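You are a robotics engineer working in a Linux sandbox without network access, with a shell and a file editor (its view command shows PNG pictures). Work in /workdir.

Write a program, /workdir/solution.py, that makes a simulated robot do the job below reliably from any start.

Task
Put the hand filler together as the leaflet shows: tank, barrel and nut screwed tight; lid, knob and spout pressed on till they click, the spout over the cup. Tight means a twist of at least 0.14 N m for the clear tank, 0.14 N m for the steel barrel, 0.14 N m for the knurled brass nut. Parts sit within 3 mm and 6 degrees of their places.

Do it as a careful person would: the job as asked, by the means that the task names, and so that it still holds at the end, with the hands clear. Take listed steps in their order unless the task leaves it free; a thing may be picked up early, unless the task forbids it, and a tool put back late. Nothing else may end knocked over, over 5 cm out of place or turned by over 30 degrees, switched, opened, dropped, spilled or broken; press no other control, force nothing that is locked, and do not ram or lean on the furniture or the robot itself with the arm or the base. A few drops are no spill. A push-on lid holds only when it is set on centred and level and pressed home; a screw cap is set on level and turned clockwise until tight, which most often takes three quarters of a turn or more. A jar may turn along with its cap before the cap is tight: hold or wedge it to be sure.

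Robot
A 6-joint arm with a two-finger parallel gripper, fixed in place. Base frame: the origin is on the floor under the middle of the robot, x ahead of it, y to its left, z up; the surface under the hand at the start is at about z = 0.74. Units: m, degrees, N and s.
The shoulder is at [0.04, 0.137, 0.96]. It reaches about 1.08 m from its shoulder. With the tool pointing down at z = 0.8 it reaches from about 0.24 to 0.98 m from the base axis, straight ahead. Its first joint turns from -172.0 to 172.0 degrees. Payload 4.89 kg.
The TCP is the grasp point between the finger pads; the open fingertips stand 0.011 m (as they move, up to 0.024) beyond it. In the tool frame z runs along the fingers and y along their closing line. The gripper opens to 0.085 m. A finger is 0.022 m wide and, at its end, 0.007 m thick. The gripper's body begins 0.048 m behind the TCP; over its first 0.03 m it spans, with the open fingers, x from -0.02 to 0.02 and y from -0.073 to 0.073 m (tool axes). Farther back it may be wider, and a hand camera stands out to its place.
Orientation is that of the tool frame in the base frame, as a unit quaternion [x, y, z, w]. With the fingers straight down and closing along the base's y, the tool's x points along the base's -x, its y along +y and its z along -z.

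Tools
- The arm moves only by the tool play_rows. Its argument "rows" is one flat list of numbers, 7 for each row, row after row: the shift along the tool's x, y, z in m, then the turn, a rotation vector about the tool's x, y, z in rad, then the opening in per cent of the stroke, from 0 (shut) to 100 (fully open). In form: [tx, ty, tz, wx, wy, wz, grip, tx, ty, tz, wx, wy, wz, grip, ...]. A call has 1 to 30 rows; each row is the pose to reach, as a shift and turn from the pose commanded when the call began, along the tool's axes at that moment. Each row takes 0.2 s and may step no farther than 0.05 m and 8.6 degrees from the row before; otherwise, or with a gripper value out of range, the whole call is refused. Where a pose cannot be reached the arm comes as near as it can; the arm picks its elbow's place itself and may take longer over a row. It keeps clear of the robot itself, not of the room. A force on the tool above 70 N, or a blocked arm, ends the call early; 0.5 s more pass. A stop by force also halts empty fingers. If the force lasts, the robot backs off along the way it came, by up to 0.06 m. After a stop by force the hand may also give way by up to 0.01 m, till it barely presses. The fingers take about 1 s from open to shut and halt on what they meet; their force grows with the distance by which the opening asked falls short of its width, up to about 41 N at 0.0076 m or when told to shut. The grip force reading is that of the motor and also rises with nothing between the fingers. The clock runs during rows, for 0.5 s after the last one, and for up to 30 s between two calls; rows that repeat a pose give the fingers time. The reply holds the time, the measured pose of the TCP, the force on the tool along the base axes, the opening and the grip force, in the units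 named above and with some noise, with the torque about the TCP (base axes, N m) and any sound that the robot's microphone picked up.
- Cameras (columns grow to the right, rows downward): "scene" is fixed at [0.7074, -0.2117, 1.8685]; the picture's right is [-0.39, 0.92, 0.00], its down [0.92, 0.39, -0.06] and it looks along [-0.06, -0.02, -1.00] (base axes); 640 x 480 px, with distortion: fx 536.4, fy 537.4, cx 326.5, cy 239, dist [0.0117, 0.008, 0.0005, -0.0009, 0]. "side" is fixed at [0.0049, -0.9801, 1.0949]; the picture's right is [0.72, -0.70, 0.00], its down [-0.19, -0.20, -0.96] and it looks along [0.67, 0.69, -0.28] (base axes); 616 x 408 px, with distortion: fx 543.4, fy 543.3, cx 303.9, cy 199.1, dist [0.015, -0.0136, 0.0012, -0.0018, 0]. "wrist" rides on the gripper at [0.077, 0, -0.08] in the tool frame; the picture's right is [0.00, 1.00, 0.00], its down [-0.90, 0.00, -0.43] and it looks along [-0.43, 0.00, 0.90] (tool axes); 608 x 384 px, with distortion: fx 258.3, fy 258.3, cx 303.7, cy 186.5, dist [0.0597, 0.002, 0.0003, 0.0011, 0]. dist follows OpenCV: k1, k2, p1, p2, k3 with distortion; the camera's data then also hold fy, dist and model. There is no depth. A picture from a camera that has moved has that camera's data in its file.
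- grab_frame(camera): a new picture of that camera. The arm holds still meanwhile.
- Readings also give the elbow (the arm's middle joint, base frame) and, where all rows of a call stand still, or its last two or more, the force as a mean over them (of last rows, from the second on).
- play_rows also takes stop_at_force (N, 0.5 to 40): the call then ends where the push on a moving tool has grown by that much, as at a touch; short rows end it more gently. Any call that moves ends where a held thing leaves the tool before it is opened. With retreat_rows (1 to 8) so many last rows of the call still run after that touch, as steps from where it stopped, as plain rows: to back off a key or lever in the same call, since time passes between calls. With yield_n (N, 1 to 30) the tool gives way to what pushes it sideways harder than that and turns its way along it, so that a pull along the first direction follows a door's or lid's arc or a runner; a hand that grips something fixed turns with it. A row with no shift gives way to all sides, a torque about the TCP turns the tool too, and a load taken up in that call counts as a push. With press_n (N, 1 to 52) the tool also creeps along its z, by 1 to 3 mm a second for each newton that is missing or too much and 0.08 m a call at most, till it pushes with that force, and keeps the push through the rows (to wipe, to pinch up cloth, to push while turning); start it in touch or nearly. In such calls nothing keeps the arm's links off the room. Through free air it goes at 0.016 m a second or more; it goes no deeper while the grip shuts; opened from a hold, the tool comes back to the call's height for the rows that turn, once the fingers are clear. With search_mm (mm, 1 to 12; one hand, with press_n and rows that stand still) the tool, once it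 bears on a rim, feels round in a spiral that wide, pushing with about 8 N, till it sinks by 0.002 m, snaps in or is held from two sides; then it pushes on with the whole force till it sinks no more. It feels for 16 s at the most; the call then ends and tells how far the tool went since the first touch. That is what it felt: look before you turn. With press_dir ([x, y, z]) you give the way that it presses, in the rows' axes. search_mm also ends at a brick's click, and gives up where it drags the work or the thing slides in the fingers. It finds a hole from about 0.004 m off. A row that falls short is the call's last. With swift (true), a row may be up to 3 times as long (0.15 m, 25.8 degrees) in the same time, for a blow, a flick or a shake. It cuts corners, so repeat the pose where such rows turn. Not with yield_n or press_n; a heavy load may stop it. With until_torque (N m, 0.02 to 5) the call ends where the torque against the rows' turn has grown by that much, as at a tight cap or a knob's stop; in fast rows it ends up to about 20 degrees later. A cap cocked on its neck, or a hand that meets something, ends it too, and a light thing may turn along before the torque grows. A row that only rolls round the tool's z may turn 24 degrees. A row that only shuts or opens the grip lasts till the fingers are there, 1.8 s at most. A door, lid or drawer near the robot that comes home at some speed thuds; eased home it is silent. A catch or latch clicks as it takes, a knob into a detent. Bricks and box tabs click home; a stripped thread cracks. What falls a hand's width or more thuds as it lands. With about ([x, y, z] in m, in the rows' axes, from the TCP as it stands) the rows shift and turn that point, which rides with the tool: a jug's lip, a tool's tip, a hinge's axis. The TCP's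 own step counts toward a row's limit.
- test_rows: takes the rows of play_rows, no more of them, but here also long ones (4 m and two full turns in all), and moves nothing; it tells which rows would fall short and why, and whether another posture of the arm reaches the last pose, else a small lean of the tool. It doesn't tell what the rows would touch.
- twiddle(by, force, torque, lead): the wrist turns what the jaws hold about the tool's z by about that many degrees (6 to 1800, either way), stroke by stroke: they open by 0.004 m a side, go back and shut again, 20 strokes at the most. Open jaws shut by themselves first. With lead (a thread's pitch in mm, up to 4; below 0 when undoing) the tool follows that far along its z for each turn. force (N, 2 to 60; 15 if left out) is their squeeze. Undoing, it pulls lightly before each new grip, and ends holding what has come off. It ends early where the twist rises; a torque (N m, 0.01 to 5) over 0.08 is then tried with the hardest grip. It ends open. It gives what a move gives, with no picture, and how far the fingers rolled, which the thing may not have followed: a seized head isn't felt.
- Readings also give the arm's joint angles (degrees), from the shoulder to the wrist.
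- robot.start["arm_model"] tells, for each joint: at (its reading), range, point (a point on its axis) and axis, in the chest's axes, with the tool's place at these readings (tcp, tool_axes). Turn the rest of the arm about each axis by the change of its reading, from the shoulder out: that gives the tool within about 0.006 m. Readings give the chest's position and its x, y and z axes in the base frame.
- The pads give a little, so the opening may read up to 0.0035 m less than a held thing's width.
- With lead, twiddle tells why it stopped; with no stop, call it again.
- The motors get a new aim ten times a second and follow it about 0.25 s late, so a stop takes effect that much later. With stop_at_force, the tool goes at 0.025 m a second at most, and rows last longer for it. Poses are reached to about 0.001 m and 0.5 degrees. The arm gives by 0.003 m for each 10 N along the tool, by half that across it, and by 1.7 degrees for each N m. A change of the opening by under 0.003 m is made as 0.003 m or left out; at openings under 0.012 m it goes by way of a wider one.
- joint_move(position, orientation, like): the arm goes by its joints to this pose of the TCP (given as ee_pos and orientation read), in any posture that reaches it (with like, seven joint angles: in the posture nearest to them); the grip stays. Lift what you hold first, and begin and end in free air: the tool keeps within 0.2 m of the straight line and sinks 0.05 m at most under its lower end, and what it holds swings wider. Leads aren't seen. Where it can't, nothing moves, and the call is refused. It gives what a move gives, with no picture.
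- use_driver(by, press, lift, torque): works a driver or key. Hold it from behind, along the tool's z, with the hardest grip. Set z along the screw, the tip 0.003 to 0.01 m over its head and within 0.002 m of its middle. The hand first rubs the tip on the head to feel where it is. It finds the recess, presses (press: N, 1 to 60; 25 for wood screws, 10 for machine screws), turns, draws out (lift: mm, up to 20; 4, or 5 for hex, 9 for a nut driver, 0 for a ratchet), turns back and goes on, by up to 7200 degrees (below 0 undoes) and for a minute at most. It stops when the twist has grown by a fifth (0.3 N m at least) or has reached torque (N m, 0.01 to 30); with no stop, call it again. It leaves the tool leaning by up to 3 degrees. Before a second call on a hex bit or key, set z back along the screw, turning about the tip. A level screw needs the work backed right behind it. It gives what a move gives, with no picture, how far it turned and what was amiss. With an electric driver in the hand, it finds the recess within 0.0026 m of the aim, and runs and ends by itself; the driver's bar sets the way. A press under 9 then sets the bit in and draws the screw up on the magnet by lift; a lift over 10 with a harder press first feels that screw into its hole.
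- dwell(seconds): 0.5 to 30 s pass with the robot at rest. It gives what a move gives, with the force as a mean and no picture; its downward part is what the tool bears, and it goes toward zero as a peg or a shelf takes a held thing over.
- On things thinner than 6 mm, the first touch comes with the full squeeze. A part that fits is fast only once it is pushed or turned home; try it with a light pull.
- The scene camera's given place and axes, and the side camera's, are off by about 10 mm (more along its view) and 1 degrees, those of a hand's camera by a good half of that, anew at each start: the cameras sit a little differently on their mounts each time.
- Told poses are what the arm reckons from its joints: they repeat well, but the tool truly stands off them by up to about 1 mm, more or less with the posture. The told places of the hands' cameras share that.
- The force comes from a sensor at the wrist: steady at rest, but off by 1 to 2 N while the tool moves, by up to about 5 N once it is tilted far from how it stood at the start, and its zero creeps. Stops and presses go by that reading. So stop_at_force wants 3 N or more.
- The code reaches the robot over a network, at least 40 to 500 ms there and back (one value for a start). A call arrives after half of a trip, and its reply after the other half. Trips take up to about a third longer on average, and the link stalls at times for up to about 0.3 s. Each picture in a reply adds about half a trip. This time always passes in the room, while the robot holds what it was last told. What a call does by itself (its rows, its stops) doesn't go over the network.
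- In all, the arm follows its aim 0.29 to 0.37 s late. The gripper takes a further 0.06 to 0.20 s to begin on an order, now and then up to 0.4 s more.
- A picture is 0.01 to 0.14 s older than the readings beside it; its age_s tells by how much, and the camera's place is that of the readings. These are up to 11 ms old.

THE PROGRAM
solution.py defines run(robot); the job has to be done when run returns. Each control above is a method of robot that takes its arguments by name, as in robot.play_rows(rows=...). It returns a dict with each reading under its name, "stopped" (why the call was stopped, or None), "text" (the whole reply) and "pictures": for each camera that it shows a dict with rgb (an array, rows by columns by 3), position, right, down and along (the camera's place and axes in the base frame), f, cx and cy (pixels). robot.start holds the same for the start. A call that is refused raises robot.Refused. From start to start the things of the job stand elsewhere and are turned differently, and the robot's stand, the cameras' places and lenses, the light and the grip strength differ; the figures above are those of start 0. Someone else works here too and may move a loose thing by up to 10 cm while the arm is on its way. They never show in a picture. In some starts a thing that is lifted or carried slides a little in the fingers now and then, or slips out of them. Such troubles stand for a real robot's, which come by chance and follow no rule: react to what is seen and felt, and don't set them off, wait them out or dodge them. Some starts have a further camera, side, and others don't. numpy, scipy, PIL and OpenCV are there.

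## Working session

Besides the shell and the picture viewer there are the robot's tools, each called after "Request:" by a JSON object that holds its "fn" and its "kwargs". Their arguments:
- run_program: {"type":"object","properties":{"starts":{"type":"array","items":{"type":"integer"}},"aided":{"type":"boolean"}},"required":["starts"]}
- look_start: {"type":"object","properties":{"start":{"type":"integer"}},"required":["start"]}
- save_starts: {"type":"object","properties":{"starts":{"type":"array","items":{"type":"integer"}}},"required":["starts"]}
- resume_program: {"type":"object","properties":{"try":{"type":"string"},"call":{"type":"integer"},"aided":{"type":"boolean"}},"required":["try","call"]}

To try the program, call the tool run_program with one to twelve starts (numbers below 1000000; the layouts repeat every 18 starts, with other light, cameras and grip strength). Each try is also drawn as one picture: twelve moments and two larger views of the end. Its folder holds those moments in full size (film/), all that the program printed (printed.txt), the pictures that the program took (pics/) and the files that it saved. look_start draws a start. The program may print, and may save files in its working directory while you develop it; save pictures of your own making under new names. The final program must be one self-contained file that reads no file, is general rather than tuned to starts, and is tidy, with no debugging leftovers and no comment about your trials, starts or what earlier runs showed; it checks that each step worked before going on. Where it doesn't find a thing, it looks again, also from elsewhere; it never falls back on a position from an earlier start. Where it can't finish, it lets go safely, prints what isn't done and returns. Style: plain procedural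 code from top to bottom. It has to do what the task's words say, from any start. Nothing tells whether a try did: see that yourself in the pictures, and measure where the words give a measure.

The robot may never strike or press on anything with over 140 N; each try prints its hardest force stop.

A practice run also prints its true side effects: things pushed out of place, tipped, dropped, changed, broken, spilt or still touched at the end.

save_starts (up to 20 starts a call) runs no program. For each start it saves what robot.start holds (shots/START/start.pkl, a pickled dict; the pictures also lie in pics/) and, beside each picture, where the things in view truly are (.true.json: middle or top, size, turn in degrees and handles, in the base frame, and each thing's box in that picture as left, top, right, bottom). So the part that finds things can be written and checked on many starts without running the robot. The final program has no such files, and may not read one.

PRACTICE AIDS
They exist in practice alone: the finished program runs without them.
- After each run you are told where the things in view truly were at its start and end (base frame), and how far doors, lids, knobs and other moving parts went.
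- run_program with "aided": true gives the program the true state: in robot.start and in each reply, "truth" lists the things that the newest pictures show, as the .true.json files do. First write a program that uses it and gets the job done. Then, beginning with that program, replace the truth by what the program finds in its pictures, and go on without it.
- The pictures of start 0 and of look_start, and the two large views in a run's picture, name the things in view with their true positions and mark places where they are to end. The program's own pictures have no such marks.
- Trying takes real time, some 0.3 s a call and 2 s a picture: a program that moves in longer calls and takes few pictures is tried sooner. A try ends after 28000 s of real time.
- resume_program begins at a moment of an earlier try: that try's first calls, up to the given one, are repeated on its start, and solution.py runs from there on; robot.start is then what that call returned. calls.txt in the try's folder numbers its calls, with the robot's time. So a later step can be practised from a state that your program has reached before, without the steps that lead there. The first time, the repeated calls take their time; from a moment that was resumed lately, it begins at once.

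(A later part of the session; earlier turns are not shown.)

Request:
{"fn": "run_program", "kwargs": {"starts": [144,145,146,147,148,149], "aided": true}}

```text
start 144: the program ran to its end; ended at 1737 s after 596 calls; force stops 0; side effects: none; picture: runs/031_start144/film.png
truly, at the start (base frame, m): filler foot middle [0.623, -0.283, 0.766], turned 134.0 degrees; yellow valve middle [0.535, 0.077, 0.749], turned 103.0 degrees; blue valve middle [0.597, -0.68, 0.755], turned 59.0 degrees; green strainer middle [0.771, -0.007, 0.776], turned -118.0 degrees; brass spring middle [0.835, -0.656, 0.765], turned 125.0 degrees; piston middle [0.782, -0.611, 0.789], turned -89.0 degrees; red stop ring middle [0.724, -0.499, 0.752], turned 24.0 degrees; orange drip cup middle [0.65, -0.05, 0.764], turned -21.0 degrees; clear tank middle [0.801, 0.116, 0.772], turned 137.0 degrees; black tank lid middle [0.652, 0.054, 0.759], turned -176.0 degrees; steel barrel middle [0.77, -0.575, 0.762], turned -69.0 degrees; knurled brass nut middle [0.499, -0.505, 0.748], turned 86.0 degrees; black palm knob middle [0.531, -0.721, 0.751], turned 30.0 degrees; white spout middle [0.687, -0.693, 0.756], turned -30.0 degrees; filler parts board middle [0.696, 0.026, 0.749], turned -93.0 degrees
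truly, at the end (base frame, m): filler foot middle [0.623, -0.283, 0.766], turned 134.0 degrees; yellow valve middle [0.654, -0.354, 0.792], turned 61.0 degrees; blue valve middle [0.553, -0.25, 0.792], turned 142.0 degrees; green strainer middle [0.653, -0.353, 0.836], turned -152.0 degrees; brass spring middle [0.604, -0.302, 0.811], turned 115.0 degrees; piston middle [0.604, -0.303, 0.867], turned -158.0 degrees; red stop ring middle [0.604, -0.302, 0.871], turned 63.0 degrees; orange drip cup middle [0.598, -0.207, 0.765], turned -83.0 degrees; clear tank middle [0.653, -0.354, 0.825], turned -79.0 degrees; black tank lid middle [0.653, -0.354, 0.873], turned 146.0 degrees; steel barrel middle [0.603, -0.303, 0.821], turned 93.0 degrees; knurled brass nut middle [0.603, -0.303, 0.857], turned -75.0 degrees; black palm knob middle [0.604, -0.303, 0.907], turned -120.0 degrees; white spout middle [0.571, -0.233, 0.805], turned 135.0 degrees; filler parts board middle [0.696, 0.026, 0.749], turned -93.0 degrees; hand filler leaflet middle [0.956, -0.27, 0.873], turned -90.0 degrees
scattered piston [ 0.7 -0.2  0.7]
scattered blue valve [ 0.5 -0.1  0.7]
scattered cup [ 0.4 -0.6  0.7]
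scattered knob [ 0.6 -0.6  0.7]
scatter spring the spring is not where it was
after scatter [('piston', 93), (np.str_('blue valve'), 71), (np.str_('cup'), 0), (np.str_('knob'), 166), (np.str_('spring'), 0)]
END calls 596 clock 1737.2 cpu 289 fitted 13

start 145: the program ran to its end; ended at 1747 s after 537 calls; force stops 0; side effects: none; picture: runs/031_start145/film.png
truly, at the start (base frame, m): filler foot middle [0.305, 0.541, 0.766], turned 73.0 degrees; yellow valve middle [0.073, 0.425, 0.749], turned 112.0 degrees; blue valve middle [0.579, 0.424, 0.749], turned 87.0 degrees; green strainer middle [0.073, 0.684, 0.776], turned -42.0 degrees; brass spring middle [0.632, 0.577, 0.761], turned -126.0 degrees; piston middle [0.625, 0.668, 0.789], turned 0.0 degrees; red stop ring middle [0.512, 0.536, 0.752], turned 88.0 degrees; orange drip cup middle [0.104, 0.582, 0.764], turned -122.0 degrees; clear tank middle [-0.011, 0.768, 0.766], turned -92.0 degrees; black tank lid middle [0.015, 0.555, 0.759], turned 74.0 degrees; steel barrel middle [0.691, 0.696, 0.762], turned 169.0 degrees; knurled brass nut middle [0.648, 0.499, 0.754], turned 135.0 degrees; black palm knob middle [0.681, 0.371, 0.751], turned -110.0 degrees; white spout middle [0.748, 0.795, 0.75], turned 54.0 degrees; filler parts board middle [0.015, 0.583, 0.749], turned 0.0 degrees
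truly, at the end (base frame, m): filler foot middle [0.305, 0.541, 0.766], turned 73.0 degrees; yellow valve middle [0.257, 0.479, 0.792], turned 85.0 degrees; blue valve middle [0.3, 0.618, 0.792], turned 65.0 degrees; green strainer middle [0.258, 0.479, 0.836], turned -65.0 degrees; brass spring middle [0.278, 0.549, 0.811], turned -163.0 degrees; piston middle [0.255, 0.269, 0.748], turned -53.0 degrees; red stop ring middle [0.558, 0.426, 0.746], turned 114.0 degrees; orange drip cup middle [0.009, 0.609, 0.764], turned -88.0 degrees; clear tank middle [0.258, 0.48, 0.825], turned -1.0 degrees; black tank lid middle [0.015, 0.555, 0.759], turned 74.0 degrees; steel barrel middle [0.279, 0.549, 0.821], turned -124.0 degrees; knurled brass nut middle [0.648, 0.499, 0.754], turned 135.0 degrees; black palm knob middle [0.681, 0.371, 0.751], turned -110.0 degrees; white spout middle [0.748, 0.795, 0.75], turned 54.0 degrees; hand filler leaflet middle [0.266, 0.856, 0.873], turned -1.0 degrees; filler parts board middle [0.015, 0.583, 0.749], turned 0.0 degrees
scattered piston [0.2 0.5 0.7]
scattered blue valve [0.5 0.4 0.7]
scattered cup [0.  0.6 0.7]
scattered ring [0.5 0.3 0.7]
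scatter spring the spring is not where it was
after scatter [('piston', 93), (np.str_('blue valve'), 90), (np.str_('cup'), 0), (np.str_('ring'), 0), (np.str_('spring'), 0)]
piston: the piston is not where it was
piston: the piston is not where it was
Stopped: the piston was not found. Not done: piston, lid, nut, ring, knob, cup, spout
END calls 537 clock 1747.2 cpu 651 fitted 6

start 146: the program ran to its end; ended at 1064 s after 355 calls; force stops 0; side effects: none; picture: runs/031_start146/film.png
truly, at the start (base frame, m): filler foot middle [0.633, 0.504, 0.766], turned 88.0 degrees; yellow valve middle [0.385, 0.594, 0.755], turned 83.0 degrees; blue valve middle [0.684, 0.25, 0.755], turned -10.0 degrees; green strainer middle [0.532, 0.727, 0.776], turned 121.0 degrees; brass spring middle [0.968, 0.16, 0.755], turned 19.0 degrees; piston middle [0.887, 0.328, 0.789], turned -54.0 degrees; red stop ring middle [0.796, 0.247, 0.752], turned 4.0 degrees; orange drip cup middle [0.399, 0.873, 0.758], turned 135.0 degrees; clear tank middle [0.46, 0.81, 0.772], turned 33.0 degrees; black tank lid middle [0.423, 0.638, 0.759], turned 139.0 degrees; steel barrel middle [0.733, 0.335, 0.763], turned -156.0 degrees; knurled brass nut middle [0.722, 0.213, 0.754], turned -156.0 degrees; black palm knob middle [0.852, 0.044, 0.751], turned 21.0 degrees; white spout middle [0.903, 0.262, 0.756], turned 65.0 degrees
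truly, at the end (base frame, m): filler foot middle [0.633, 0.504, 0.766], turned 88.0 degrees; yellow valve middle [0.385, 0.594, 0.755], turned 83.0 degrees; blue valve middle [0.557, 0.624, 0.749], turned -159.0 degrees; green strainer middle [0.532, 0.727, 0.776], turned 121.0 degrees; brass spring middle [0.328, 0.469, 0.749], turned 120.0 degrees; piston middle [0.458, 0.375, 0.748], turned -22.0 degrees; red stop ring middle [0.451, 0.206, 0.752], turned 117.0 degrees; orange drip cup middle [0.399, 0.873, 0.758], turned 135.0 degrees; clear tank middle [0.46, 0.81, 0.772], turned 33.0 degrees; black tank lid middle [0.632, 0.211, 0.753], turned 120.0 degrees; steel barrel middle [0.733, 0.335, 0.763], turned -156.0 degrees; knurled brass nut middle [0.722, 0.213, 0.754], turned -156.0 degrees; black palm knob middle [0.852, 0.044, 0.751], turned 21.0 degrees; white spout middle [0.903, 0.262, 0.756], turned 65.0 degrees; hand filler leaflet middle [0.77, 0.74, 0.873], turned -46.0 degrees; filler parts board middle [0.423, 0.685, 0.749], turned -45.0 degrees
scattered piston [0.4 0.3 0.7]
scattered ring [0.4 0.4 0.7]
scattered lid [0.6 0.2 0.7]
scattered spring [0.4 0.5 0.7]
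scattered blue valve [0.5 0.6 0.7]
after scatter [('piston', 93), (np.str_('ring'), 90), (np.str_('lid'), 0), (np.str_('spring'), 90), (np.str_('blue valve'), 180)]
blue valve: there is no way to take the blue valve
blue valve: there is no way to take the blue valve
blue valve: there is no way to take the blue valve
blue valve: there is no way to take the blue valve
blue valve: there is no way to take the blue valve
Stopped: the blue valve was not found. Not done: blue valve, yellow valve, barrel, tank, spring, strainer, piston, lid, nut, ring, knob, cup, spout
END calls 355 clock 1064.3 cpu 544 fitted 0

start 147: the program ran to its end; ended at 1903 s after 634 calls; force stops 0; side effects: none; picture: runs/031_start147/film.png
truly, at the start (base frame, m): filler foot middle [0.384, 0.563, 0.766], turned 107.0 degrees; yellow valve middle [0.098, 0.443, 0.753], turned -80.0 degrees; blue valve middle [0.565, 0.413, 0.749], turned 75.0 degrees; green strainer middle [0.055, 0.633, 0.776], turned -67.0 degrees; brass spring middle [0.562, 0.581, 0.761], turned -114.0 degrees; piston middle [0.673, 0.677, 0.789], turned -2.0 degrees; red stop ring middle [0.825, 0.659, 0.746], turned -35.0 degrees; orange drip cup middle [-0.031, 0.594, 0.764], turned -97.0 degrees; clear tank middle [0.022, 0.741, 0.766], turned -99.0 degrees; black tank lid middle [-0.001, 0.516, 0.759], turned 41.0 degrees; steel barrel middle [0.623, 0.698, 0.763], turned -73.0 degrees; knurled brass nut middle [0.65, 0.488, 0.754], turned 113.0 degrees; black palm knob middle [0.558, 0.34, 0.751], turned -38.0 degrees; white spout middle [0.755, 0.593, 0.756], turned -105.0 degrees; filler parts board middle [0.026, 0.572, 0.749], turned -4.0 degrees
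truly, at the end (base frame, m): filler foot middle [0.384, 0.562, 0.766], turned 106.0 degrees; yellow valve middle [0.377, 0.485, 0.792], turned -102.0 degrees; blue valve middle [0.336, 0.624, 0.792], turned 109.0 degrees; green strainer middle [0.376, 0.485, 0.836], turned -103.0 degrees; brass spring middle [0.356, 0.554, 0.811], turned -106.0 degrees; piston middle [0.357, 0.554, 0.867], turned -174.0 degrees; red stop ring middle [0.357, 0.555, 0.871], turned -40.0 degrees; orange drip cup middle [0.395, 0.642, 0.765], turned -149.0 degrees; clear tank middle [0.377, 0.485, 0.825], turned -127.0 degrees; black tank lid middle [0.377, 0.485, 0.873], turned 66.0 degrees; steel barrel middle [0.357, 0.555, 0.821], turned 39.0 degrees; knurled brass nut middle [0.357, 0.555, 0.857], turned -72.0 degrees; black palm knob middle [0.357, 0.554, 0.907], turned -6.0 degrees; white spout middle [0.361, 0.631, 0.805], turned 108.0 degrees; hand filler leaflet middle [0.354, 0.861, 0.873], turned -1.0 degrees; filler fittings board middle [0.671, 0.592, 0.755], turned -2.0 degrees
scattered piston [0.7 0.4 0.7]
scatter nut the nut left the fingers
scattered ring [0.2 0.6 0.7]
scattered lid [0.4 0.3 0.7]
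scattered yellow valve [0.3 0.4 0.7]
after scatter [('piston', 93), (np.str_('nut'), 0), (np.str_('ring'), 180), (np.str_('lid'), 0), (np.str_('yellow valve'), 90)]
tank: the tank left the fingers
ring: the ring is not where it was
END calls 634 clock 1903.3 cpu 419 fitted 13

start 148: the program ran to its end; ended at 1788 s after 593 calls; force stops 0; side effects: none; picture: runs/031_start148/film.png
truly, at the start (base frame, m): filler foot middle [0.642, -0.316, 0.766], turned 175.0 degrees; yellow valve middle [0.513, 0.159, 0.755], turned 27.0 degrees; blue valve middle [0.406, -0.559, 0.749], turned -69.0 degrees; green strainer middle [0.741, 0.045, 0.776], turned -49.0 degrees; brass spring middle [0.699, -0.673, 0.761], turned -122.0 degrees; piston middle [0.724, -0.57, 0.789], turned -91.0 degrees; red stop ring middle [0.683, -0.623, 0.752], turned -108.0 degrees; orange drip cup middle [0.594, -0.114, 0.758], turned 173.0 degrees; clear tank middle [0.705, 0.131, 0.772], turned -133.0 degrees; black tank lid middle [0.572, 0.127, 0.759], turned -78.0 degrees; steel barrel middle [0.68, -0.462, 0.762], turned 160.0 degrees; knurled brass nut middle [0.345, -0.542, 0.748], turned 140.0 degrees; black palm knob middle [0.474, -0.714, 0.751], turned 42.0 degrees; white spout middle [0.572, -0.572, 0.756], turned 137.0 degrees
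truly, at the end (base frame, m): filler foot middle [0.642, -0.316, 0.766], turned 176.0 degrees; yellow valve middle [0.712, -0.35, 0.792], turned -14.0 degrees; blue valve middle [0.568, -0.339, 0.792], turned -44.0 degrees; green strainer middle [0.711, -0.35, 0.836], turned -74.0 degrees; brass spring middle [0.639, -0.345, 0.811], turned -105.0 degrees; piston middle [0.64, -0.345, 0.867], turned -111.0 degrees; red stop ring middle [0.64, -0.344, 0.871], turned -60.0 degrees; orange drip cup middle [0.573, -0.276, 0.765], turned 119.0 degrees; clear tank middle [0.712, -0.35, 0.825], turned -76.0 degrees; black tank lid middle [0.712, -0.35, 0.873], turned -127.0 degrees; steel barrel middle [0.64, -0.344, 0.821], turned 129.0 degrees; knurled brass nut middle [0.64, -0.344, 0.857], turned -7.0 degrees; black palm knob middle [0.64, -0.345, 0.907], turned 82.0 degrees; white spout middle [0.57, -0.313, 0.805], turned 175.0 degrees; filler fittings board middle [0.639, -0.568, 0.755], turned -91.0 degrees; hand filler leaflet middle [0.92, -0.214, 0.873], turned -94.0 degrees
scattered piston [ 0.8 -0.5  0.7]
scattered ring [ 0.6 -0.7  0.7]
scattered cup [ 0.5 -0.1  0.7]
scattered lid [ 0.5 -0.5  0.7]
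scattered knob [ 0.4 -0.3  0.7]
after scatter [('piston', 94), (np.str_('ring'), 18), (np.str_('cup'), 85), (np.str_('lid'), 7), (np.str_('knob'), 180)]
tank: the tank left the fingers
spring: the spring left the fingers
piston: the piston left the fingers
END calls 593 clock 1788.0 cpu 228 fitted 13

start 149: the program ran to its end; ended at 1996 s after 687 calls; force stops 0; side effects: none; picture: runs/031_start149/film.png
truly, at the start (base frame, m): filler foot middle [0.658, -0.262, 0.766], turned 174.0 degrees; yellow valve middle [0.531, 0.112, 0.755], turned 153.0 degrees; blue valve middle [0.513, -0.52, 0.755], turned 31.0 degrees; green strainer middle [0.688, 0.013, 0.776], turned -67.0 degrees; brass spring middle [0.612, -0.526, 0.761], turned -70.0 degrees; piston middle [0.718, -0.575, 0.789], turned -90.0 degrees; red stop ring middle [0.647, -0.661, 0.752], turned -11.0 degrees; orange drip cup middle [0.612, -0.066, 0.764], turned 144.0 degrees; clear tank middle [0.701, 0.111, 0.788], turned -87.0 degrees; black tank lid middle [0.602, 0.064, 0.759], turned -72.0 degrees; steel barrel middle [0.831, -0.527, 0.756], turned 3.0 degrees; knurled brass nut middle [0.525, -0.583, 0.754], turned 83.0 degrees; black palm knob middle [0.418, -0.444, 0.751], turned 107.0 degrees; white spout middle [0.748, -0.642, 0.756], turned -81.0 degrees; filler parts board middle [0.634, 0.042, 0.749], turned -87.0 degrees
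truly, at the end (base frame, m): filler foot middle [0.658, -0.262, 0.766], turned 174.0 degrees; yellow valve middle [0.727, -0.297, 0.792], turned 117.0 degrees; blue valve middle [0.583, -0.282, 0.792], turned 44.0 degrees; green strainer middle [0.726, -0.296, 0.836], turned -94.0 degrees; brass spring middle [0.655, -0.29, 0.811], turned -42.0 degrees; piston middle [0.655, -0.29, 0.867], turned -57.0 degrees; red stop ring middle [0.655, -0.29, 0.871], turned 88.0 degrees; orange drip cup middle [0.589, -0.22, 0.765], turned -79.0 degrees; clear tank middle [0.727, -0.297, 0.825], turned 74.0 degrees; black tank lid middle [0.727, -0.297, 0.873], turned 19.0 degrees; steel barrel middle [0.655, -0.29, 0.821], turned 23.0 degrees; knurled brass nut middle [0.655, -0.29, 0.857], turned -109.0 degrees; black palm knob middle [0.655, -0.29, 0.907], turned -21.0 degrees; white spout middle [0.585, -0.257, 0.805], turned 175.0 degrees; hand filler leaflet middle [0.909, -0.263, 0.873], turned -92.0 degrees; filler fittings board middle [0.633, -0.575, 0.755], turned -90.0 degrees
scattered piston [ 0.5 -0.2  0.7]
scattered ring [ 0.4 -0.4  0.7]
scattered lid [ 0.5 -0.6  0.7]
scattered knob [ 0.8 -0.2  0.7]
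scattered cup [ 0.5 -0.3  0.7]
after scatter [('piston', 93), (np.str_('ring'), 0), (np.str_('lid'), 19), (np.str_('knob'), 90), (np.str_('cup'), 85)]
tank: the tank left the fingers
spout: the spout left the fingers
spout: the spout left the fingers
spout: the spout left the fingers
END calls 687 clock 1995.5 cpu 360 fitted 13
```

```bash
cd /workdir; ls; wc -l src/*.py; cat bld.sh; cat lg.sh; cat dev/hooks.py; cat dev/scatter.py
```

```text
bld.sh
cal.pkl
dev
ed.py
exp.py
ft0.pkl
ft1.pkl
lg.sh
mont.py
o0.pkl
o1.pkl
o1.txt
o2.txt
o_a.txt
o_b.txt
par.sh
pics
poses.pkl
res.py
runs
sc0.pkl
sc1.pkl
shots
sol.py
solution.py
src
start0
t1.py
t10.py
t11.py
t12.py
t13.py
t14.py
t2.py
t20.py
t21.py
t22.py
t22r.py
t23.py
t24.py
t25.py
t26.py
t27.py
t28.py
t29.py
t3.py
t30.py
t31.py
t32.py
t33.py
t34.py
t35.py
t4.py
t5.py
t6.py
t7.py
t8.py
t8r.py
t9.py
v
vw.py
worlds.pkl
x.py
x_.py
  248 src/a_geometry.py
   82 src/b_things.py
  214 src/c_vision.py
  273 src/d_finding.py
  260 src/e_planning.py
  112 src/f_motion.py
  414 src/g_job.py
 1603 total
#!/bin/sh
# ./bld.sh        -> sol.py (plain) and solution.py (with dev hooks);  ./bld.sh final -> plain solution.py
cd /workdir; cat src/[a-z]_*.py > sol.py
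if [ "$1" = final ]; then cp sol.py solution.py; else cat sol.py dev/hooks.py > solution.py; fi
#!/bin/sh
grep -v -E "check |fit_part|prelook" runs/$1*/log.txt | sed -e 's/ lean / L/g; s/shift \[[-0. ]*\] swing -*0.0//; s/=> err.*v/v/; s/  */ /g; s/play_rows //' | cut -c1-${2:-150}


# ---------------------------------------------------------------- DEV hooks
import pickle, time, sys, traceback
np.set_printoptions(precision=1, suppress=True, linewidth=220)
TN={'blue valve':'blue valve','yellow valve':'yellow valve','barrel':'steel barrel','tank':'clear tank','spring':'brass spring','strainer':'green strainer','piston':'piston','lid':'black tank lid','nut':'knurled brass nut','ring':'red stop ring','knob':'black palm knob','cup':'orange drip cup','spout':'white spout','foot':'filler foot','parts board':'filler parts board','fittings board':'filler fittings board','leaflet':'hand filler leaflet'}
DEV=dict(truth={},n=0,calls=0,clock=0,depth=0,last=None)
LOG=open('log.txt','w')
def dlog(*a): _print('%4d %5.0f'%(DEV['calls'],DEV['clock']),' '*DEV['depth'],*a,flush=True,file=LOG)
import builtins; _print=builtins.print
def print(*a):
    dlog('>>',*a)
    if not str(a[0]).endswith('fitted'): _print(*a)
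def terr(n,T=None):
    t=DEV['truth'].get(TN[n])
    if T is None: T=world['parts'].get(n) if n in PARTS else world['fixtures'].get(n)
    if t is None or T is None: return ''
    if n in PARTS: return 'err %s lean %.0f/%s'%((put(T,np.array([0,-0.0255 if n=='spout' else 0,PARTS[n]['height']/2]))-t['centre'])*1000,angle(T[:3,2],UP),t.get('tilt'))
    return 'err %s'%((T[:3,3]-[*t['centre'][:2],.74])*1000)
class Spy:
    def __init__(s,r): s.r=r; s.start=r.start; s.Refused=r.Refused
    def __getattr__(s,k):
        def f(**kw):
            r=getattr(s.r,k)(**kw); DEV['calls']+=1; DEV['clock']=r.get('clock',DEV['clock']); DEV['last']=r
            if k=='grab_frame':
                DEV['truth']={t['name']:t for t in r.get('truth') or []}; DEV['n']+=1
                d=dict(r['pictures']['wrist'],p=hand['tool'][:3,3],R=hand['tool'][:3,:3],gap=hand['gap'],truth=r.get('truth'),world=world,held=hand['held'],hold=hand['hold'],call=DEV['calls'])
                d['rgb']=cv2.imencode('.png',d['rgb'])[1]
                pickle.dump(d,open('v%03d.pkl'%DEV['n'],'wb'))
            else:
                h=[l for l in r['text'].split('\n') if l.startswith('heard')]
                if r['stopped'] or h or k=='twiddle' or 'press_n' in kw: dlog('~',k,(r['stopped'] or '').replace('the force on the tool changed by as much as was asked','touch').split(';')[0][:110],h or '','F',np.array(r['force']),'gap %.1f'%(r['finger_gap']*1000),r.get('fingers rolled',''),r.get('the tool went since the first touch',''),'z %.1f'%(r['ee_pos'][2]*1000) if 'press_n' in kw else '')
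            return r
        return f
def wrap_(fn,after=None,before=None):
    f=globals()[fn]
    def g(*a,**k):
        if before:
            m=before(*a,**k)
            if m is not None: dlog(fn,m)
        DEV['depth']+=bool(before); t=time.process_time()
        try: r=f(*a,**k)
        finally: DEV['depth']-=bool(before)
        if after:
            m=after(r,*a,**k)
            if m is not None: dlog(fn,'->',m,'(%.0fs)'%(time.process_time()-t) if time.process_time()-t>6 else '')
        return r
    globals()[fn]=g
def pdesc(p):
    if not p: return 'None'
    T=p['part']@p['hold']; U=p['target']@p['hold']; G=p['hold']
    return 'merit %.1f slant %.0f tilt %.0f>%.0f side %.1f tipz %.1f r %.2f tgt lean %.0f'%(p['merit'],angle(G[:3,2],-UP),angle(T[:3,2],-UP),angle(U[:3,2],-UP),(p['gap']-p['width'])*500,put(G,UP*tip_reach(p['width']))[2]*1000,bearing(T[:3,3])[1],angle(p['target'][:3,2],UP))
wrap_('find_fixture',lambda r,v,n,*a:'%s %.2f %s'%(n,r[1],terr(n,r[0])))
wrap_('calibrate',lambda r,v:'%.2f n=%d %s'%(r,len(v),terr('foot')))
wrap_('find_parts',lambda r,v:' '.join('%s:%d'%(n,len(p)) for n,p in r.items()))
wrap_('study',lambda r,v,n,g:'%s %.2f %s v%d'%(n,r[1],terr(n,r[0]),DEV['n']))
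wrap_('survey',None,lambda *a:a)
wrap_('fit_part',None,lambda n:n)
wrap_('locate',lambda r,n:'off seat %s'%((inv(seat_of(n))@world['parts'][n])[:3,3]*1000) if np.linalg.norm((seat_of(n)-world['parts'][n])[:2,3])<.03 else None)
wrap_('plan_fitting',lambda r,n:pdesc(r))
wrap_('plan_standing',lambda r,n:pdesc(r))
wrap_('pick',lambda r,n,*a:'gap %.1f F %s'%(hand['gap']*1000,hand['force']))
wrap_('lower',lambda r,g:'left %.1f F %s'%(r*1000,hand['force']))
wrap_('press_home',lambda r,*a:'%s F %s'%(r,hand['force']))
wrap_('spring_inside',lambda r:r)
wrap_('press_from_above',lambda r,n:r,lambda n:n)
_fit=fit
def fit(views,body,T,loose,*a,**k):
    r=_fit(views,body,T,loose,*a,**k); DEV['fit']=r[1]; DEV.setdefault('fits',[]).append(r[1])
    if sys._getframe(1).f_code.co_name=='pick': dlog('prelook %.2f shift %s'%(r[1],(r[0]-T)[:3,3]*1000),terr(sys._getframe(1).f_locals['name'],r[0]),'v%d'%DEV['n'])
    return r
_cf=check_fixture
def check_fixture(v,n,*a):
    T=world['fixtures'][n]; r=_cf(v,n,*a); dlog('check',n,'%.2f'%DEV['fit'],'shift',(world['fixtures'][n]-T)[:3,3]*1000,terr(n)); return r
wrap_('aim_at_seat',lambda r,n,t:DEV.get('held'))
_lk=look
def look():
    v=_lk()
    if hand['held']: DEV['held']='hold '+terr(hand['held'])+' v%d'%DEV['n']
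    return v
_run=run
def run(robot):
    try: _run(Spy(robot))
    except Exception: print(traceback.format_exc()[-1500:])
    print('END calls',DEV['calls'],'clock',DEV['clock'],'cpu %.0f'%time.process_time(),'fitted',len(world['fitted']))

# ---- DEV stress test: put parts down in odd poses, forget them, then do the job
_gb=get_bearings
def get_bearings(start):
    _gb(start)
    rng=np.random.default_rng(int(abs(start['pictures']['scene']['position'][0])*1e6))
    names=['piston']+list(rng.choice(['strainer','spring','nut','ring','lid','blue valve','yellow valve','cup','knob'],4,replace=False))
    for name in names:
        try:
            recover(); locate(name); plan=plan_fitting(name) or plan_standing(name)
            if not plan: continue
            pick(name,plan); P=PARTS[name]; foot=world['fixtures']['foot'][:3,3]
            for _ in range(300):
                p=place_at(bearing(foot)[0]+rng.uniform(-35,35),rng.uniform(0.45,0.85))
                if on_table(p)<0.1 or np.linalg.norm((p-foot)[:2])<0.13: continue
                R=facing(bearing(p)[0]+rng.uniform(-90,90),rng.choice([-1,1])*rng.uniform(40,65),rng.uniform(-20,20))@inv(hand['hold']); R[:3,3]=0
                T=pose(p+UP*rng.uniform(0.03,0.06))@touching_down(name,R)@hand['hold']
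                if clearance(T[None],hand['gap']+0.02,solids((name,)),load())[0]>0.015: break
            travel(T); hand['held']=None; set_grip(hand['gap']+0.02); straight(shifted(hand['tool'],UP*0.05)); world['parts'].pop(name)
            print('scattered',name,p)
        except (Trouble,Stuck) as t: print('scatter',name,t)
    world['shunned']=[]; survey(); print('after scatter',[(n,t.get('tilt')) for n in names for t in [TRUTH.get(TN[n],{})]])
TRUTH={}
_lk2=look
def look():
    v=_lk2(); TRUTH.update(DEV['truth']); return v
```

```bash
cd /workdir; cat src/a_geometry.py src/b_things.py
```

```text
"""Puts the hand filler together, part by part, in the order of its leaflet.

Every thing is found by fitting its outline to pictures of the wrist camera. Every grasp and path is
checked against those fitted shapes, and every step by the fingers' gap, the force, sound or a new look.
Shapes are written down in millimetres; everything else is in metres, and poses are 4 x 4 matrices.
"""
import cv2
import numpy as np
from scipy import ndimage
from scipy.optimize import least_squares
from scipy.spatial.transform import Rotation

MM = 0.001
TABLE = 0.74
UP = np.array([0.0, 0.0, 1.0])


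# ---------------------------------------------------------------- poses

def unit(v):
    return v / np.maximum(np.linalg.norm(v, axis=-1, keepdims=True), 1e-12)


def pose(p=(0, 0, 0), R=np.eye(3)):
    T = np.eye(4)
    T[:3, :3], T[:3, 3] = R, p
    return T


def nudge(d):
    """The pose of a shift d[:3] and a rotation vector d[3:]."""
    return pose(d[:3], cv2.Rodrigues(np.array(d[3:6], float))[0])


def spin(degrees, axis=2):
    return nudge(np.eye(6)[3 + axis] * np.radians(degrees))


def put(T, X):
    return X @ np.swapaxes(T[..., :3, :3], -1, -2) + (T[:3, 3] if T.ndim == 2 else T[..., None, :3, 3])


def inv(T):
    return pose(-T[:3, :3].T @ T[:3, 3], T[:3, :3].T)


def shifted(T, d):
    T = T.copy()
    T[..., :3, 3] += d
    return T


def angle(a, b):
    return np.degrees(np.arccos(np.clip((unit(a) * unit(b)).sum(-1), -1, 1)))


def bearing(p):
    """Direction and distance of a place from the arm's first joint."""
    x, y = p[..., 0] - BASE[0], p[..., 1] - BASE[1]
    return np.degrees(np.arctan2(y, x)), np.hypot(x, y)


def place_at(azimuth, reach, z=TABLE):
    a = np.radians(azimuth)
    return np.array([BASE[0] + reach * np.cos(a), BASE[1] + reach * np.sin(a), z])


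def lattice(half, step):
    """Offsets on a grid that reaches half[k] to either side along each axis."""
    axes = [np.arange(-round(h / step), round(h / step) + 1) * step for h in half]
    return np.stack(np.meshgrid(*axes, indexing='ij'), -1).reshape(-1, 3)


# ---------------------------------------------------------------- the arm

BASE = np.array([0.06, 0.0, 0.96])
UPPER, FORE, SIDE, WRIST, HAND = 0.425, 0.392, 0.134, 0.0998, 0.2421
LOW, HIGH = np.radians([[-106, -15, 10, -62, 33, -168], [168, 110, 148, 262, 147, 168]])
DOWN = spin(180, 1)
CAMERA = pose((0.077, 0, -0.08)) @ spin(-25.5, 1) @ spin(90)


def arm_points(q):
    """Elbow, end of the forearm and the two wrist crossings, for rows of joint angles."""
    pitch = q[:, 1] + q[:, 2] - q[:, 3]
    zero = 0 * pitch
    elbow = UPPER * np.c_[np.sin(q[:, 1]), zero, np.cos(q[:, 1])]
    fore = elbow + FORE * np.c_[np.sin(q[:, 1] + q[:, 2]), zero, np.cos(q[:, 1] + q[:, 2])]
    first = fore + [0, SIDE, 0]
    second = first + WRIST * np.c_[np.cos(pitch), zero, -np.sin(pitch)]
    swing = Rotation.from_euler('z', q[:, :1]).as_matrix()
    return BASE + np.stack([elbow, fore, first, second], 1) @ swing.transpose(0, 2, 1)


def forward(q):
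    hand = np.c_[q[:, 1] + q[:, 2] - q[:, 3], np.pi / 2 - q[:, 4], -q[:, 5]]
    T = np.tile(np.eye(4), (len(q), 1, 1))
    T[:, :3, :3] = (Rotation.from_euler('z', q[:, :1]) * Rotation.from_euler('YXZ', hand)).as_matrix() @ DOWN[:3, :3]
    T[:, :3, 3] = arm_points(q)[:, 3] + HAND * T[:, :3, 2]
    return T


def inverse(T):
    """Joint angles for tool poses, and whether each lies within the joints' ranges."""
    T = T.reshape(-1, 4, 4)
    W = T[:, :3, 3] - HAND * T[:, :3, 2] - BASE
    rho = np.maximum(np.hypot(W[:, 0], W[:, 1]), SIDE + 1e-6)
    q1 = np.arctan2(W[:, 1], W[:, 0]) - np.arcsin(SIDE / rho)
    M = Rotation.from_euler('z', -q1[:, None]).as_matrix() @ T[:, :3, :3] @ DOWN[:3, :3]
    pitch = np.arctan2(M[:, 0, 2], M[:, 2, 2])
    x, z = np.sqrt(rho ** 2 - SIDE ** 2) - WRIST * np.cos(pitch), W[:, 2] + WRIST * np.sin(pitch)
    q3 = np.arccos(np.clip((x * x + z * z - UPPER ** 2 - FORE ** 2) / (2 * UPPER * FORE), -1, 1))
    q2 = np.arctan2(x, z) - np.arctan2(FORE * np.sin(q3), UPPER + FORE * np.cos(q3))
    q5, q6 = np.pi / 2 + np.arcsin(np.clip(M[:, 1, 2], -1, 1)), -np.arctan2(M[:, 1, 0], M[:, 1, 1])
    q = np.c_[q1, q2, q3, q2 + q3 - pitch, q5, q6]
    return q, np.all((q > LOW) & (q < HIGH), axis=1)


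def tip_reach(gap):
    """How far the fingertips stand beyond the TCP at this opening."""
    return np.sqrt(0.0575 ** 2 - (gap / 2 - 0.0055) ** 2) - 0.033


def facing(yaw, pitch=0, roll=0):
    """The tool pointing down, with its camera toward the robot at yaw 0 and straight down at pitch 25.5."""
    return spin(yaw) @ spin(pitch, 1) @ spin(roll, 0) @ DOWN


def hand_balls(gap):
    """Fingers, linkage, palm and camera as balls (x, y, z, radius) in the tool frame."""
    y, z = gap / 2 / MM, tip_reach(gap) / MM
    finger = [(x, y + 3.6, z - s, 3.6) for x in (-7.4, -2.5, 2.5, 7.4) for s in (3.6, 8.5, 14, 20, 27, 34)]
    finger += [(x, y + t, z - 0.7, 0.7) for x in (-10.3, 0, 10.3) for t in (0.7, 6.3)]
    finger += [(x, y + t, z - s, r) for x in (-6, 6) for t, s, r in ((7, 20, 6.5), (8.5, 29, 8), (11, 38, 10), (14, 48, 13))]
    lean = np.radians(33) - np.arcsin((y - 5.5) / 57.5)
    knuckle = np.array([30.6 + 32 * np.cos(lean), -83.5 + 32 * np.sin(lean)])
    finger += [(x, *(k * np.array([y + 25, z - 51]) + (1 - k) * knuckle), 11) for x in (-6, 6) for k in (0, 0.33, 0.67, 1)]
    finger += [(x, *(k * np.array([y + 10, z - 48]) + (1 - k) * np.array([15, -78])), 11) for x in (-10, 10) for k in (0.2, 0.6)]
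    finger += [(0, 38, -85, 22)]
    body = [(0, 0, -103, 42), (0, 0, -135, 46), (0, 0, -175, 48), (0, 0, -210, 50), (-38, 0, -112, 26),
            (54, 0, -106, 16), (82, 0, -91, 26)]
    return np.array(finger + [(x, -y, z, r) for x, y, z, r in finger] + body) * MM


# ---------------------------------------------------------------- solids

def lathe(profile, rings=None, at=np.eye(4), bore=0, contrast=0.08):
    """A turned solid: its (radius, height) corners, and those of them that show as circles."""
    profile = np.array(profile, float) * MM
    rings = profile[profile[:, 0] > 0] if rings is None else np.array(rings, float).reshape(-1, 2) * MM
    points, ways = [np.zeros((0, 3))], [np.zeros((0, 3))]
    for k, (r, z) in enumerate(rings):
        a = np.linspace(0, 2 * np.pi, int(np.clip(r * 2 * np.pi / 0.0015, 24, 72)), endpoint=False) + k
        points.append(np.c_[r * np.cos(a), r * np.sin(a), 0 * a + z])
        ways.append(np.c_[-np.sin(a), np.cos(a), 0 * a])
    walls = [(max(r0, r1), z0, z1) for (r0, z0), (r1, z1) in zip(profile, profile[1:]) if z1 - z0 > 0.9 * MM]
    levels = np.vstack([np.linspace(a, b, int(abs(b[1] - a[1]) / 0.015) + 2) for a, b in zip(profile, profile[1:])])
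    skin = [(r * np.cos(a), r * np.sin(a), z) for r, z in levels for a in np.arange(12) * np.pi / 6]
    return dict(T=at, profile=profile, walls=walls, bore=bore * MM, points=np.vstack(points), ways=np.vstack(ways),
                skin=np.unique(skin, axis=0), contrast=contrast)


def tube(start, axis, length, r):
    return lathe([(0, 0), (r, 0), (r, length), (0, length)], [], pose(np.array(start) * MM) @ axis)


def block(x0, x1, y0, y1, z0, z1, step=3, at=np.eye(4)):
    """A box with sample points, step apart, on its upper and upright edges."""
    low, high = np.array([[x0, y0, z0], [x1, y1, z1]]) * MM
    half = (high - low) / 2
    points, ways = [], []
    for k in range(3):
        t = np.linspace(-1, 1, int(2 * half[k] / MM / step) + 2)[1:-1]
        for a, b in ((-1, -1), (-1, 1), (1, -1), (1, 1)):
            edge = np.roll(np.c_[t, 0 * t + a, 0 * t + b], k, axis=1)
            edge = edge[edge[:, 2] > -1]
            points.append(edge * half)
            ways.append(0 * edge + np.eye(3)[k])
    return dict(T=at @ pose((low + high) / 2), half=half, points=np.vstack(points), ways=np.vstack(ways),
                skin=lattice((1, 1, 1), 1) * half, contrast=0.08)


def standing(body, T):
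    """The solids of a body that stands at T."""
    return [dict(solid, T=T @ solid['T']) for solid in body]


def skin(solids):
    return np.vstack([put(solid['T'], solid['skin']) for solid in solids])


def beyond(*excess):
    """Signed distance from a box, given by how much a point exceeds its half sizes."""
    return np.sqrt(sum(np.maximum(e, 0) ** 2 for e in excess)) + np.minimum(np.maximum.reduce(excess), 0)


def distance(solid, X):
    x, y, z = np.moveaxis(put(inv(solid['T']), X), -1, 0)
    if 'half' in solid:
        return beyond(*(np.abs(c) - h for c, h in zip((x, y, z), solid['half'])))
    rho = np.hypot(x, y)
    inside = solid['bore'] - rho if solid['bore'] else -1.0
    return np.minimum.reduce([beyond(np.maximum(rho - r, inside), np.maximum(z0 - z, z - z1))
                              for r, z0, z1 in solid['walls']])


def hidden(solid, X, eye):
    """Which of the points X the solid hides from the eye."""
    T = inv(solid['T'])
    a = put(T, X)
    d = unit(put(T, eye) - a)
    if 'half' in solid:
        d, h = np.where(np.abs(d) < 1e-9, 1e-9, d), solid['half'] - 1e-4
        t0, t1 = (-h - a) / d, (h - a) / d
        return np.maximum(np.minimum(t0, t1).max(1), 0) < np.maximum(t0, t1).min(1)
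    (r0, z0), (r1, z1) = solid['profile'][:-1].T, solid['profile'][1:].T
    dz = np.where(np.abs(z1 - z0) < 1e-6, 1e-6, z1 - z0)
    u, v = r0 + (r1 - r0) / dz * (a[:, 2:] - z0), (r1 - r0) / dz * d[:, 2:]
    A = d[:, :1] ** 2 + d[:, 1:2] ** 2 - v * v + 1e-12
    B = a[:, :1] * d[:, :1] + a[:, 1:2] * d[:, 1:2] - u * v
    square = B * B - A * (a[:, :1] ** 2 + a[:, 1:2] ** 2 - u * u)
    t = (-B + np.sqrt(np.maximum(square, 0)) * np.array([-1, 1])[:, None, None]) / A
    s = (a[:, 2:] + t * d[:, 2:] - z0) / dz
    return ((square > 0) & (t > 0.8 * MM) & (s >= 0) & (s <= 1)).any((0, 2))


def outline(body, eye):
    """Points and directions of the edges of a body that can be seen from the eye."""
    points, ways = [], []
    for solid in body:
        X, D = [solid['points']], [solid['ways']]
        e = put(inv(solid['T']), eye)
        corners = solid.get('profile', [])
        for (r0, z0), (r1, z1) in zip(corners, corners[1:]):
            c = (r0 + (r1 - r0) / (z1 - z0) * (e[2] - z0)) / (np.hypot(e[0], e[1]) + 1e-9) if z1 - z0 > 2 * MM else 1
            if abs(c) < 0.97:
                t = np.linspace(0, 1, int((z1 - z0) / 0.0015) + 3)[1:-1, None]
                for a in np.arctan2(e[1], e[0]) + np.arccos(c) * np.array([-1, 1]):
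                    u, v = np.array([[r0 * np.cos(a), r0 * np.sin(a), z0], [r1 * np.cos(a), r1 * np.sin(a), z1]])
                    X.append(u + t * (v - u))
                    D.append(0 * t + unit(v - u))
        points.append(put(solid['T'], np.vstack(X)))
        ways.append(np.vstack(D) @ solid['T'][:3, :3].T)
    X, D = np.vstack(points), np.vstack(ways)
    for solid in body:
        seen = ~hidden(solid, X, eye)
        X, D = X[seen], D[seen]
    return X, D


# ---------------------------------------------------------------- the things of the job

def boss(x, y, z, r, height, hole=0):
    corners = [(r, 0), (r, height), (hole, height), (hole, 0)]
    return lathe(corners, corners[:3 if hole else 2], pose(np.array([x, y, z]) * MM))


def circle(x, y, z, r):
    return lathe([(r, -1), (r, 0)], [(r, 0)], pose(np.array([x, y, z]) * MM))


def holder(x, y, half, top, hole):
    return [block(x - half, x + half, y - half, y + half, 6, top), circle(x, y, top, hole)]


TRAY = [block(-130, 130, -140, 140, 0, 6, 999), block(-130, -126, -140, 140, 0, 10, 8), block(126, 130, -140, 140, 0, 10, 8),
        block(-130, 130, -140, -136, 0, 10, 8), block(-130, 130, 136, 140, 0, 10, 8)]
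LEAN = spin(-28, 0)
SHADE = block(-216, 216, -3, 150, 0, 310, 999, LEAN)  # the leaflet with a margin, and the space that it hides
PISTON_HOLDER = np.array([0, 85, 8]) * MM

FIXTURES = {
    'foot': [block(-110, 110, -70, 70, 0, 11), block(-100, 100, 3, 53, 11, 42), boss(-72, 28, 42, 13, 10, 5.4),
             boss(0, 28, 42, 10.2, 10, 5.4), boss(72, 28, 42, 9.3, 10, 5.5), circle(72, -34, 11, 17.8)],
    'parts board': TRAY + [boss(-65, 70, 6, 13.7, 7)] + holder(70, -85, 17, 18, 5.5),
    'fittings board': (TRAY + [boss(-80, 85, 6, 11, 7), boss(80, 85, 6, 9.5, 7)] + holder(0, 85, 18, 30, 9.8)
                       + holder(-80, 0, 17, 18, 9) + holder(-80, -85, 17, 18, 5.5)),
    'leaflet': [block(-210, 210, 0, 2, 1, 298, 6, LEAN), block(-210, 210, -1, 0, 0, 1, 6)],
}


def part(body, seat, mouth, holds, tint, shade, fit='set', round_=True, either_end=False, top=None):
    """seat: its bottom in the foot's frame; mouth: the height of its bottom where it first meets its seat;
    holds: the (radius, from, to) bands that the fingers may take; tint and shade: its colour and brightness;
    top: the tint and shade of its upper end, for a part whose sides mirror the table when it stands."""
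    outer = skin(body)
    height = outer[:, 2].max()
    return dict(body=body, seat=np.array(seat) * MM, mouth=mouth * MM, holds=np.array(holds) * MM, tint=tint,
                shade=shade, fit=fit, round=round_, either_end=either_end, top=top, grey=np.hypot(*tint) < 0.2,
                skin=outer, height=height,
                middle=UP * height / 2, radius=np.hypot(outer[:, 0], outer[:, 1]).max())


VALVE = [lathe([(0, 0), (4.1, 0), (5.1, 1.2), (5.1, 8.7), (7.5, 8.7), (7.5, 18.7), (2.7, 18.7), (2.7, 15), (0, 15)],
               [(4.1, 0), (7.5, 8.7), (7.5, 18.7), (2.7, 18.7)])]
BARREL = [lathe([(0, 10), (11.5, 10), (13, 0), (16.5, 0), (16.5, 16), (15.5, 16), (15.5, 67), (12.9, 67), (12.7, 77),
                 (9.7, 77), (9.7, 14), (0, 14)], [(13, 0), (16.5, 0), (16.3, 16), (15.3, 67), (12.5, 77), (9.7, 77)], contrast=0.06)]
TANK = [lathe([(0, 20), (14, 20), (15, 0), (18.7, 0), (18.7, 12), (26, 24), (26, 85), (23.2, 85), (23.2, 25), (0, 25)],
              [(18.7, 0), (18.7, 12), (26, 40), (26, 55), (26, 70), (26, 85), (23.2, 85)], bore=23.2, contrast=0.035)]
SPRING = [lathe([(0, 0), (8.3, 0), (8.3, 30), (0, 30)], [(8.3, 0), (8.3, 30)])]
STRAINER = [lathe([(0, 0), (22.5, 0), (22.5, 4.4), (19.5, 4.4), (19.5, 2), (5.8, 2), (5.8, 59.5), (0, 59.5)],
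                  [(22.5, 0), (22.5, 4.4), (19.5, 4.4), (5.8, 2), (5.6, 59.5)])]
PISTON = [lathe([(0, 0), (9, 0), (9, 12), (5.9, 12), (5.9, 80.5), (4.7, 82), (0, 82)],
                [(9, 0), (9, 12), (5.9, 80.5), (4.7, 82)], contrast=0.06)]
LID = [lathe([(0, 7), (26.3, 7), (26.3, 0), (29.1, 0), (29, 12.4), (7.9, 12.6), (7.9, 25.4), (0, 25.4)],
             [(26.3, 0), (29.1, 0), (29, 12.4), (7.9, 12.6), (7.9, 25.4)])]
NUT = [lathe([(6.1, 10), (13.5, 10), (13.5, 0), (18.9, 0), (18.5, 16), (6.1, 16), (6.1, 10)],
             [(6.1, 10), (13.5, 0), (18.9, 0), (18.45, 16), (6.1, 16)])]
RING = [lathe([(6.2, 0), (12, 0), (12, 12), (6.2, 12), (6.2, 0)], [(6.2, 0), (12, 0), (12, 12), (6.2, 12)])]
KNOB = [lathe([(0, 12), (6.1, 12), (6.1, 2), (8.2, 0), (16.7, 0), (16.6, 21.7), (0, 21.7)],
              [(6.1, 2), (8.2, 0), (16.7, 0), (16.6, 21.7)])]
CUP = [lathe([(0, 0), (16.7, 0), (18.4, 18), (20.1, 36), (17.7, 36), (14.7, 4), (0, 4)], [(16.7, 0), (20.1, 36), (17.7, 36), (14.7, 4)])]
SPOUT = [lathe([(0, 20), (11, 20), (11, 0), (15, 0), (15, 45), (0, 45)], [(11, 0), (15, 0), (15, 45)]),
         tube((0, -15, 36), spin(90, 0), 44, 2.7), tube((0, -62, 22), np.eye(4), 11, 2.6)]

PARTS = {
    'blue valve': part(VALVE, (72, 28, 43), 52, [(7.5, 9, 18.5)], (-1.15, -0.25), (0.25, 1.1)),
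    'yellow valve': part(VALVE, (-72, 28, 43), 52, [(7.5, 9, 18.5)], (0.95, 0.22), (0.4, 1.3)),
    'barrel': part(BARREL, (0, 28, 42), 52, [(15.5, 17, 66)], (0.035, 0.035), (0.8, 2), 'screw', top=((0, 0.03), (0, 0.45))),
    'tank': part(TANK, (-72, 28, 42), 62, [(26, 25, 85)], (-0.02, 0.025), (0.85, 1.5), 'screw'),
    'spring': part(SPRING, (0, 28, 56), 119, [(8.3, 1, 29)], (0.8, 0.07), (0.25, 0.9), 'sink', either_end=True),
    'strainer': part(STRAINER, (-72, 28, 66), 127, [(6, 8, 59)], (-0.17, 0.55), (0.2, 0.9)),
    'piston': part(PISTON, (0, 28, 86), 119, [(5.9, 20, 80)], (-0.02, 0.03), (0.3, 2), top=((0.02, 0.03), (0.7, 2))),
    'lid': part(LID, (-72, 28, 120), 127, [(7.9, 14, 25), (29.1, 0.5, 12)], (0.01, 0.02), (0.15, 0.52), 'press'),
    'nut': part(NUT, (0, 28, 109), 168, [(18.8, 0.5, 15.5)], (1.12, 0.18), (0.3, 1.4), 'screw'),
    'ring': part(RING, (0, 28, 125), 168, [(12, 0.5, 11.5)], (1.15, -0.47), (0.2, 0.9), either_end=True),
    'knob': part(KNOB, (0, 28, 156), 168, [(16.7, 0.5, 21)], (0.01, 0.02), (0.15, 0.52), 'press'),
    'cup': part(CUP, (72, -34, 7), 11, [(20, 29, 36), (17.5, 1, 10)], (1.6, -0.2), (0.15, 1.0)),
    'spout': part(SPOUT, (72, 28, 42), 62, [(15, 1, 44)], (0.05, 0.025), (1.0, 2), 'press', round_=False),
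}
```

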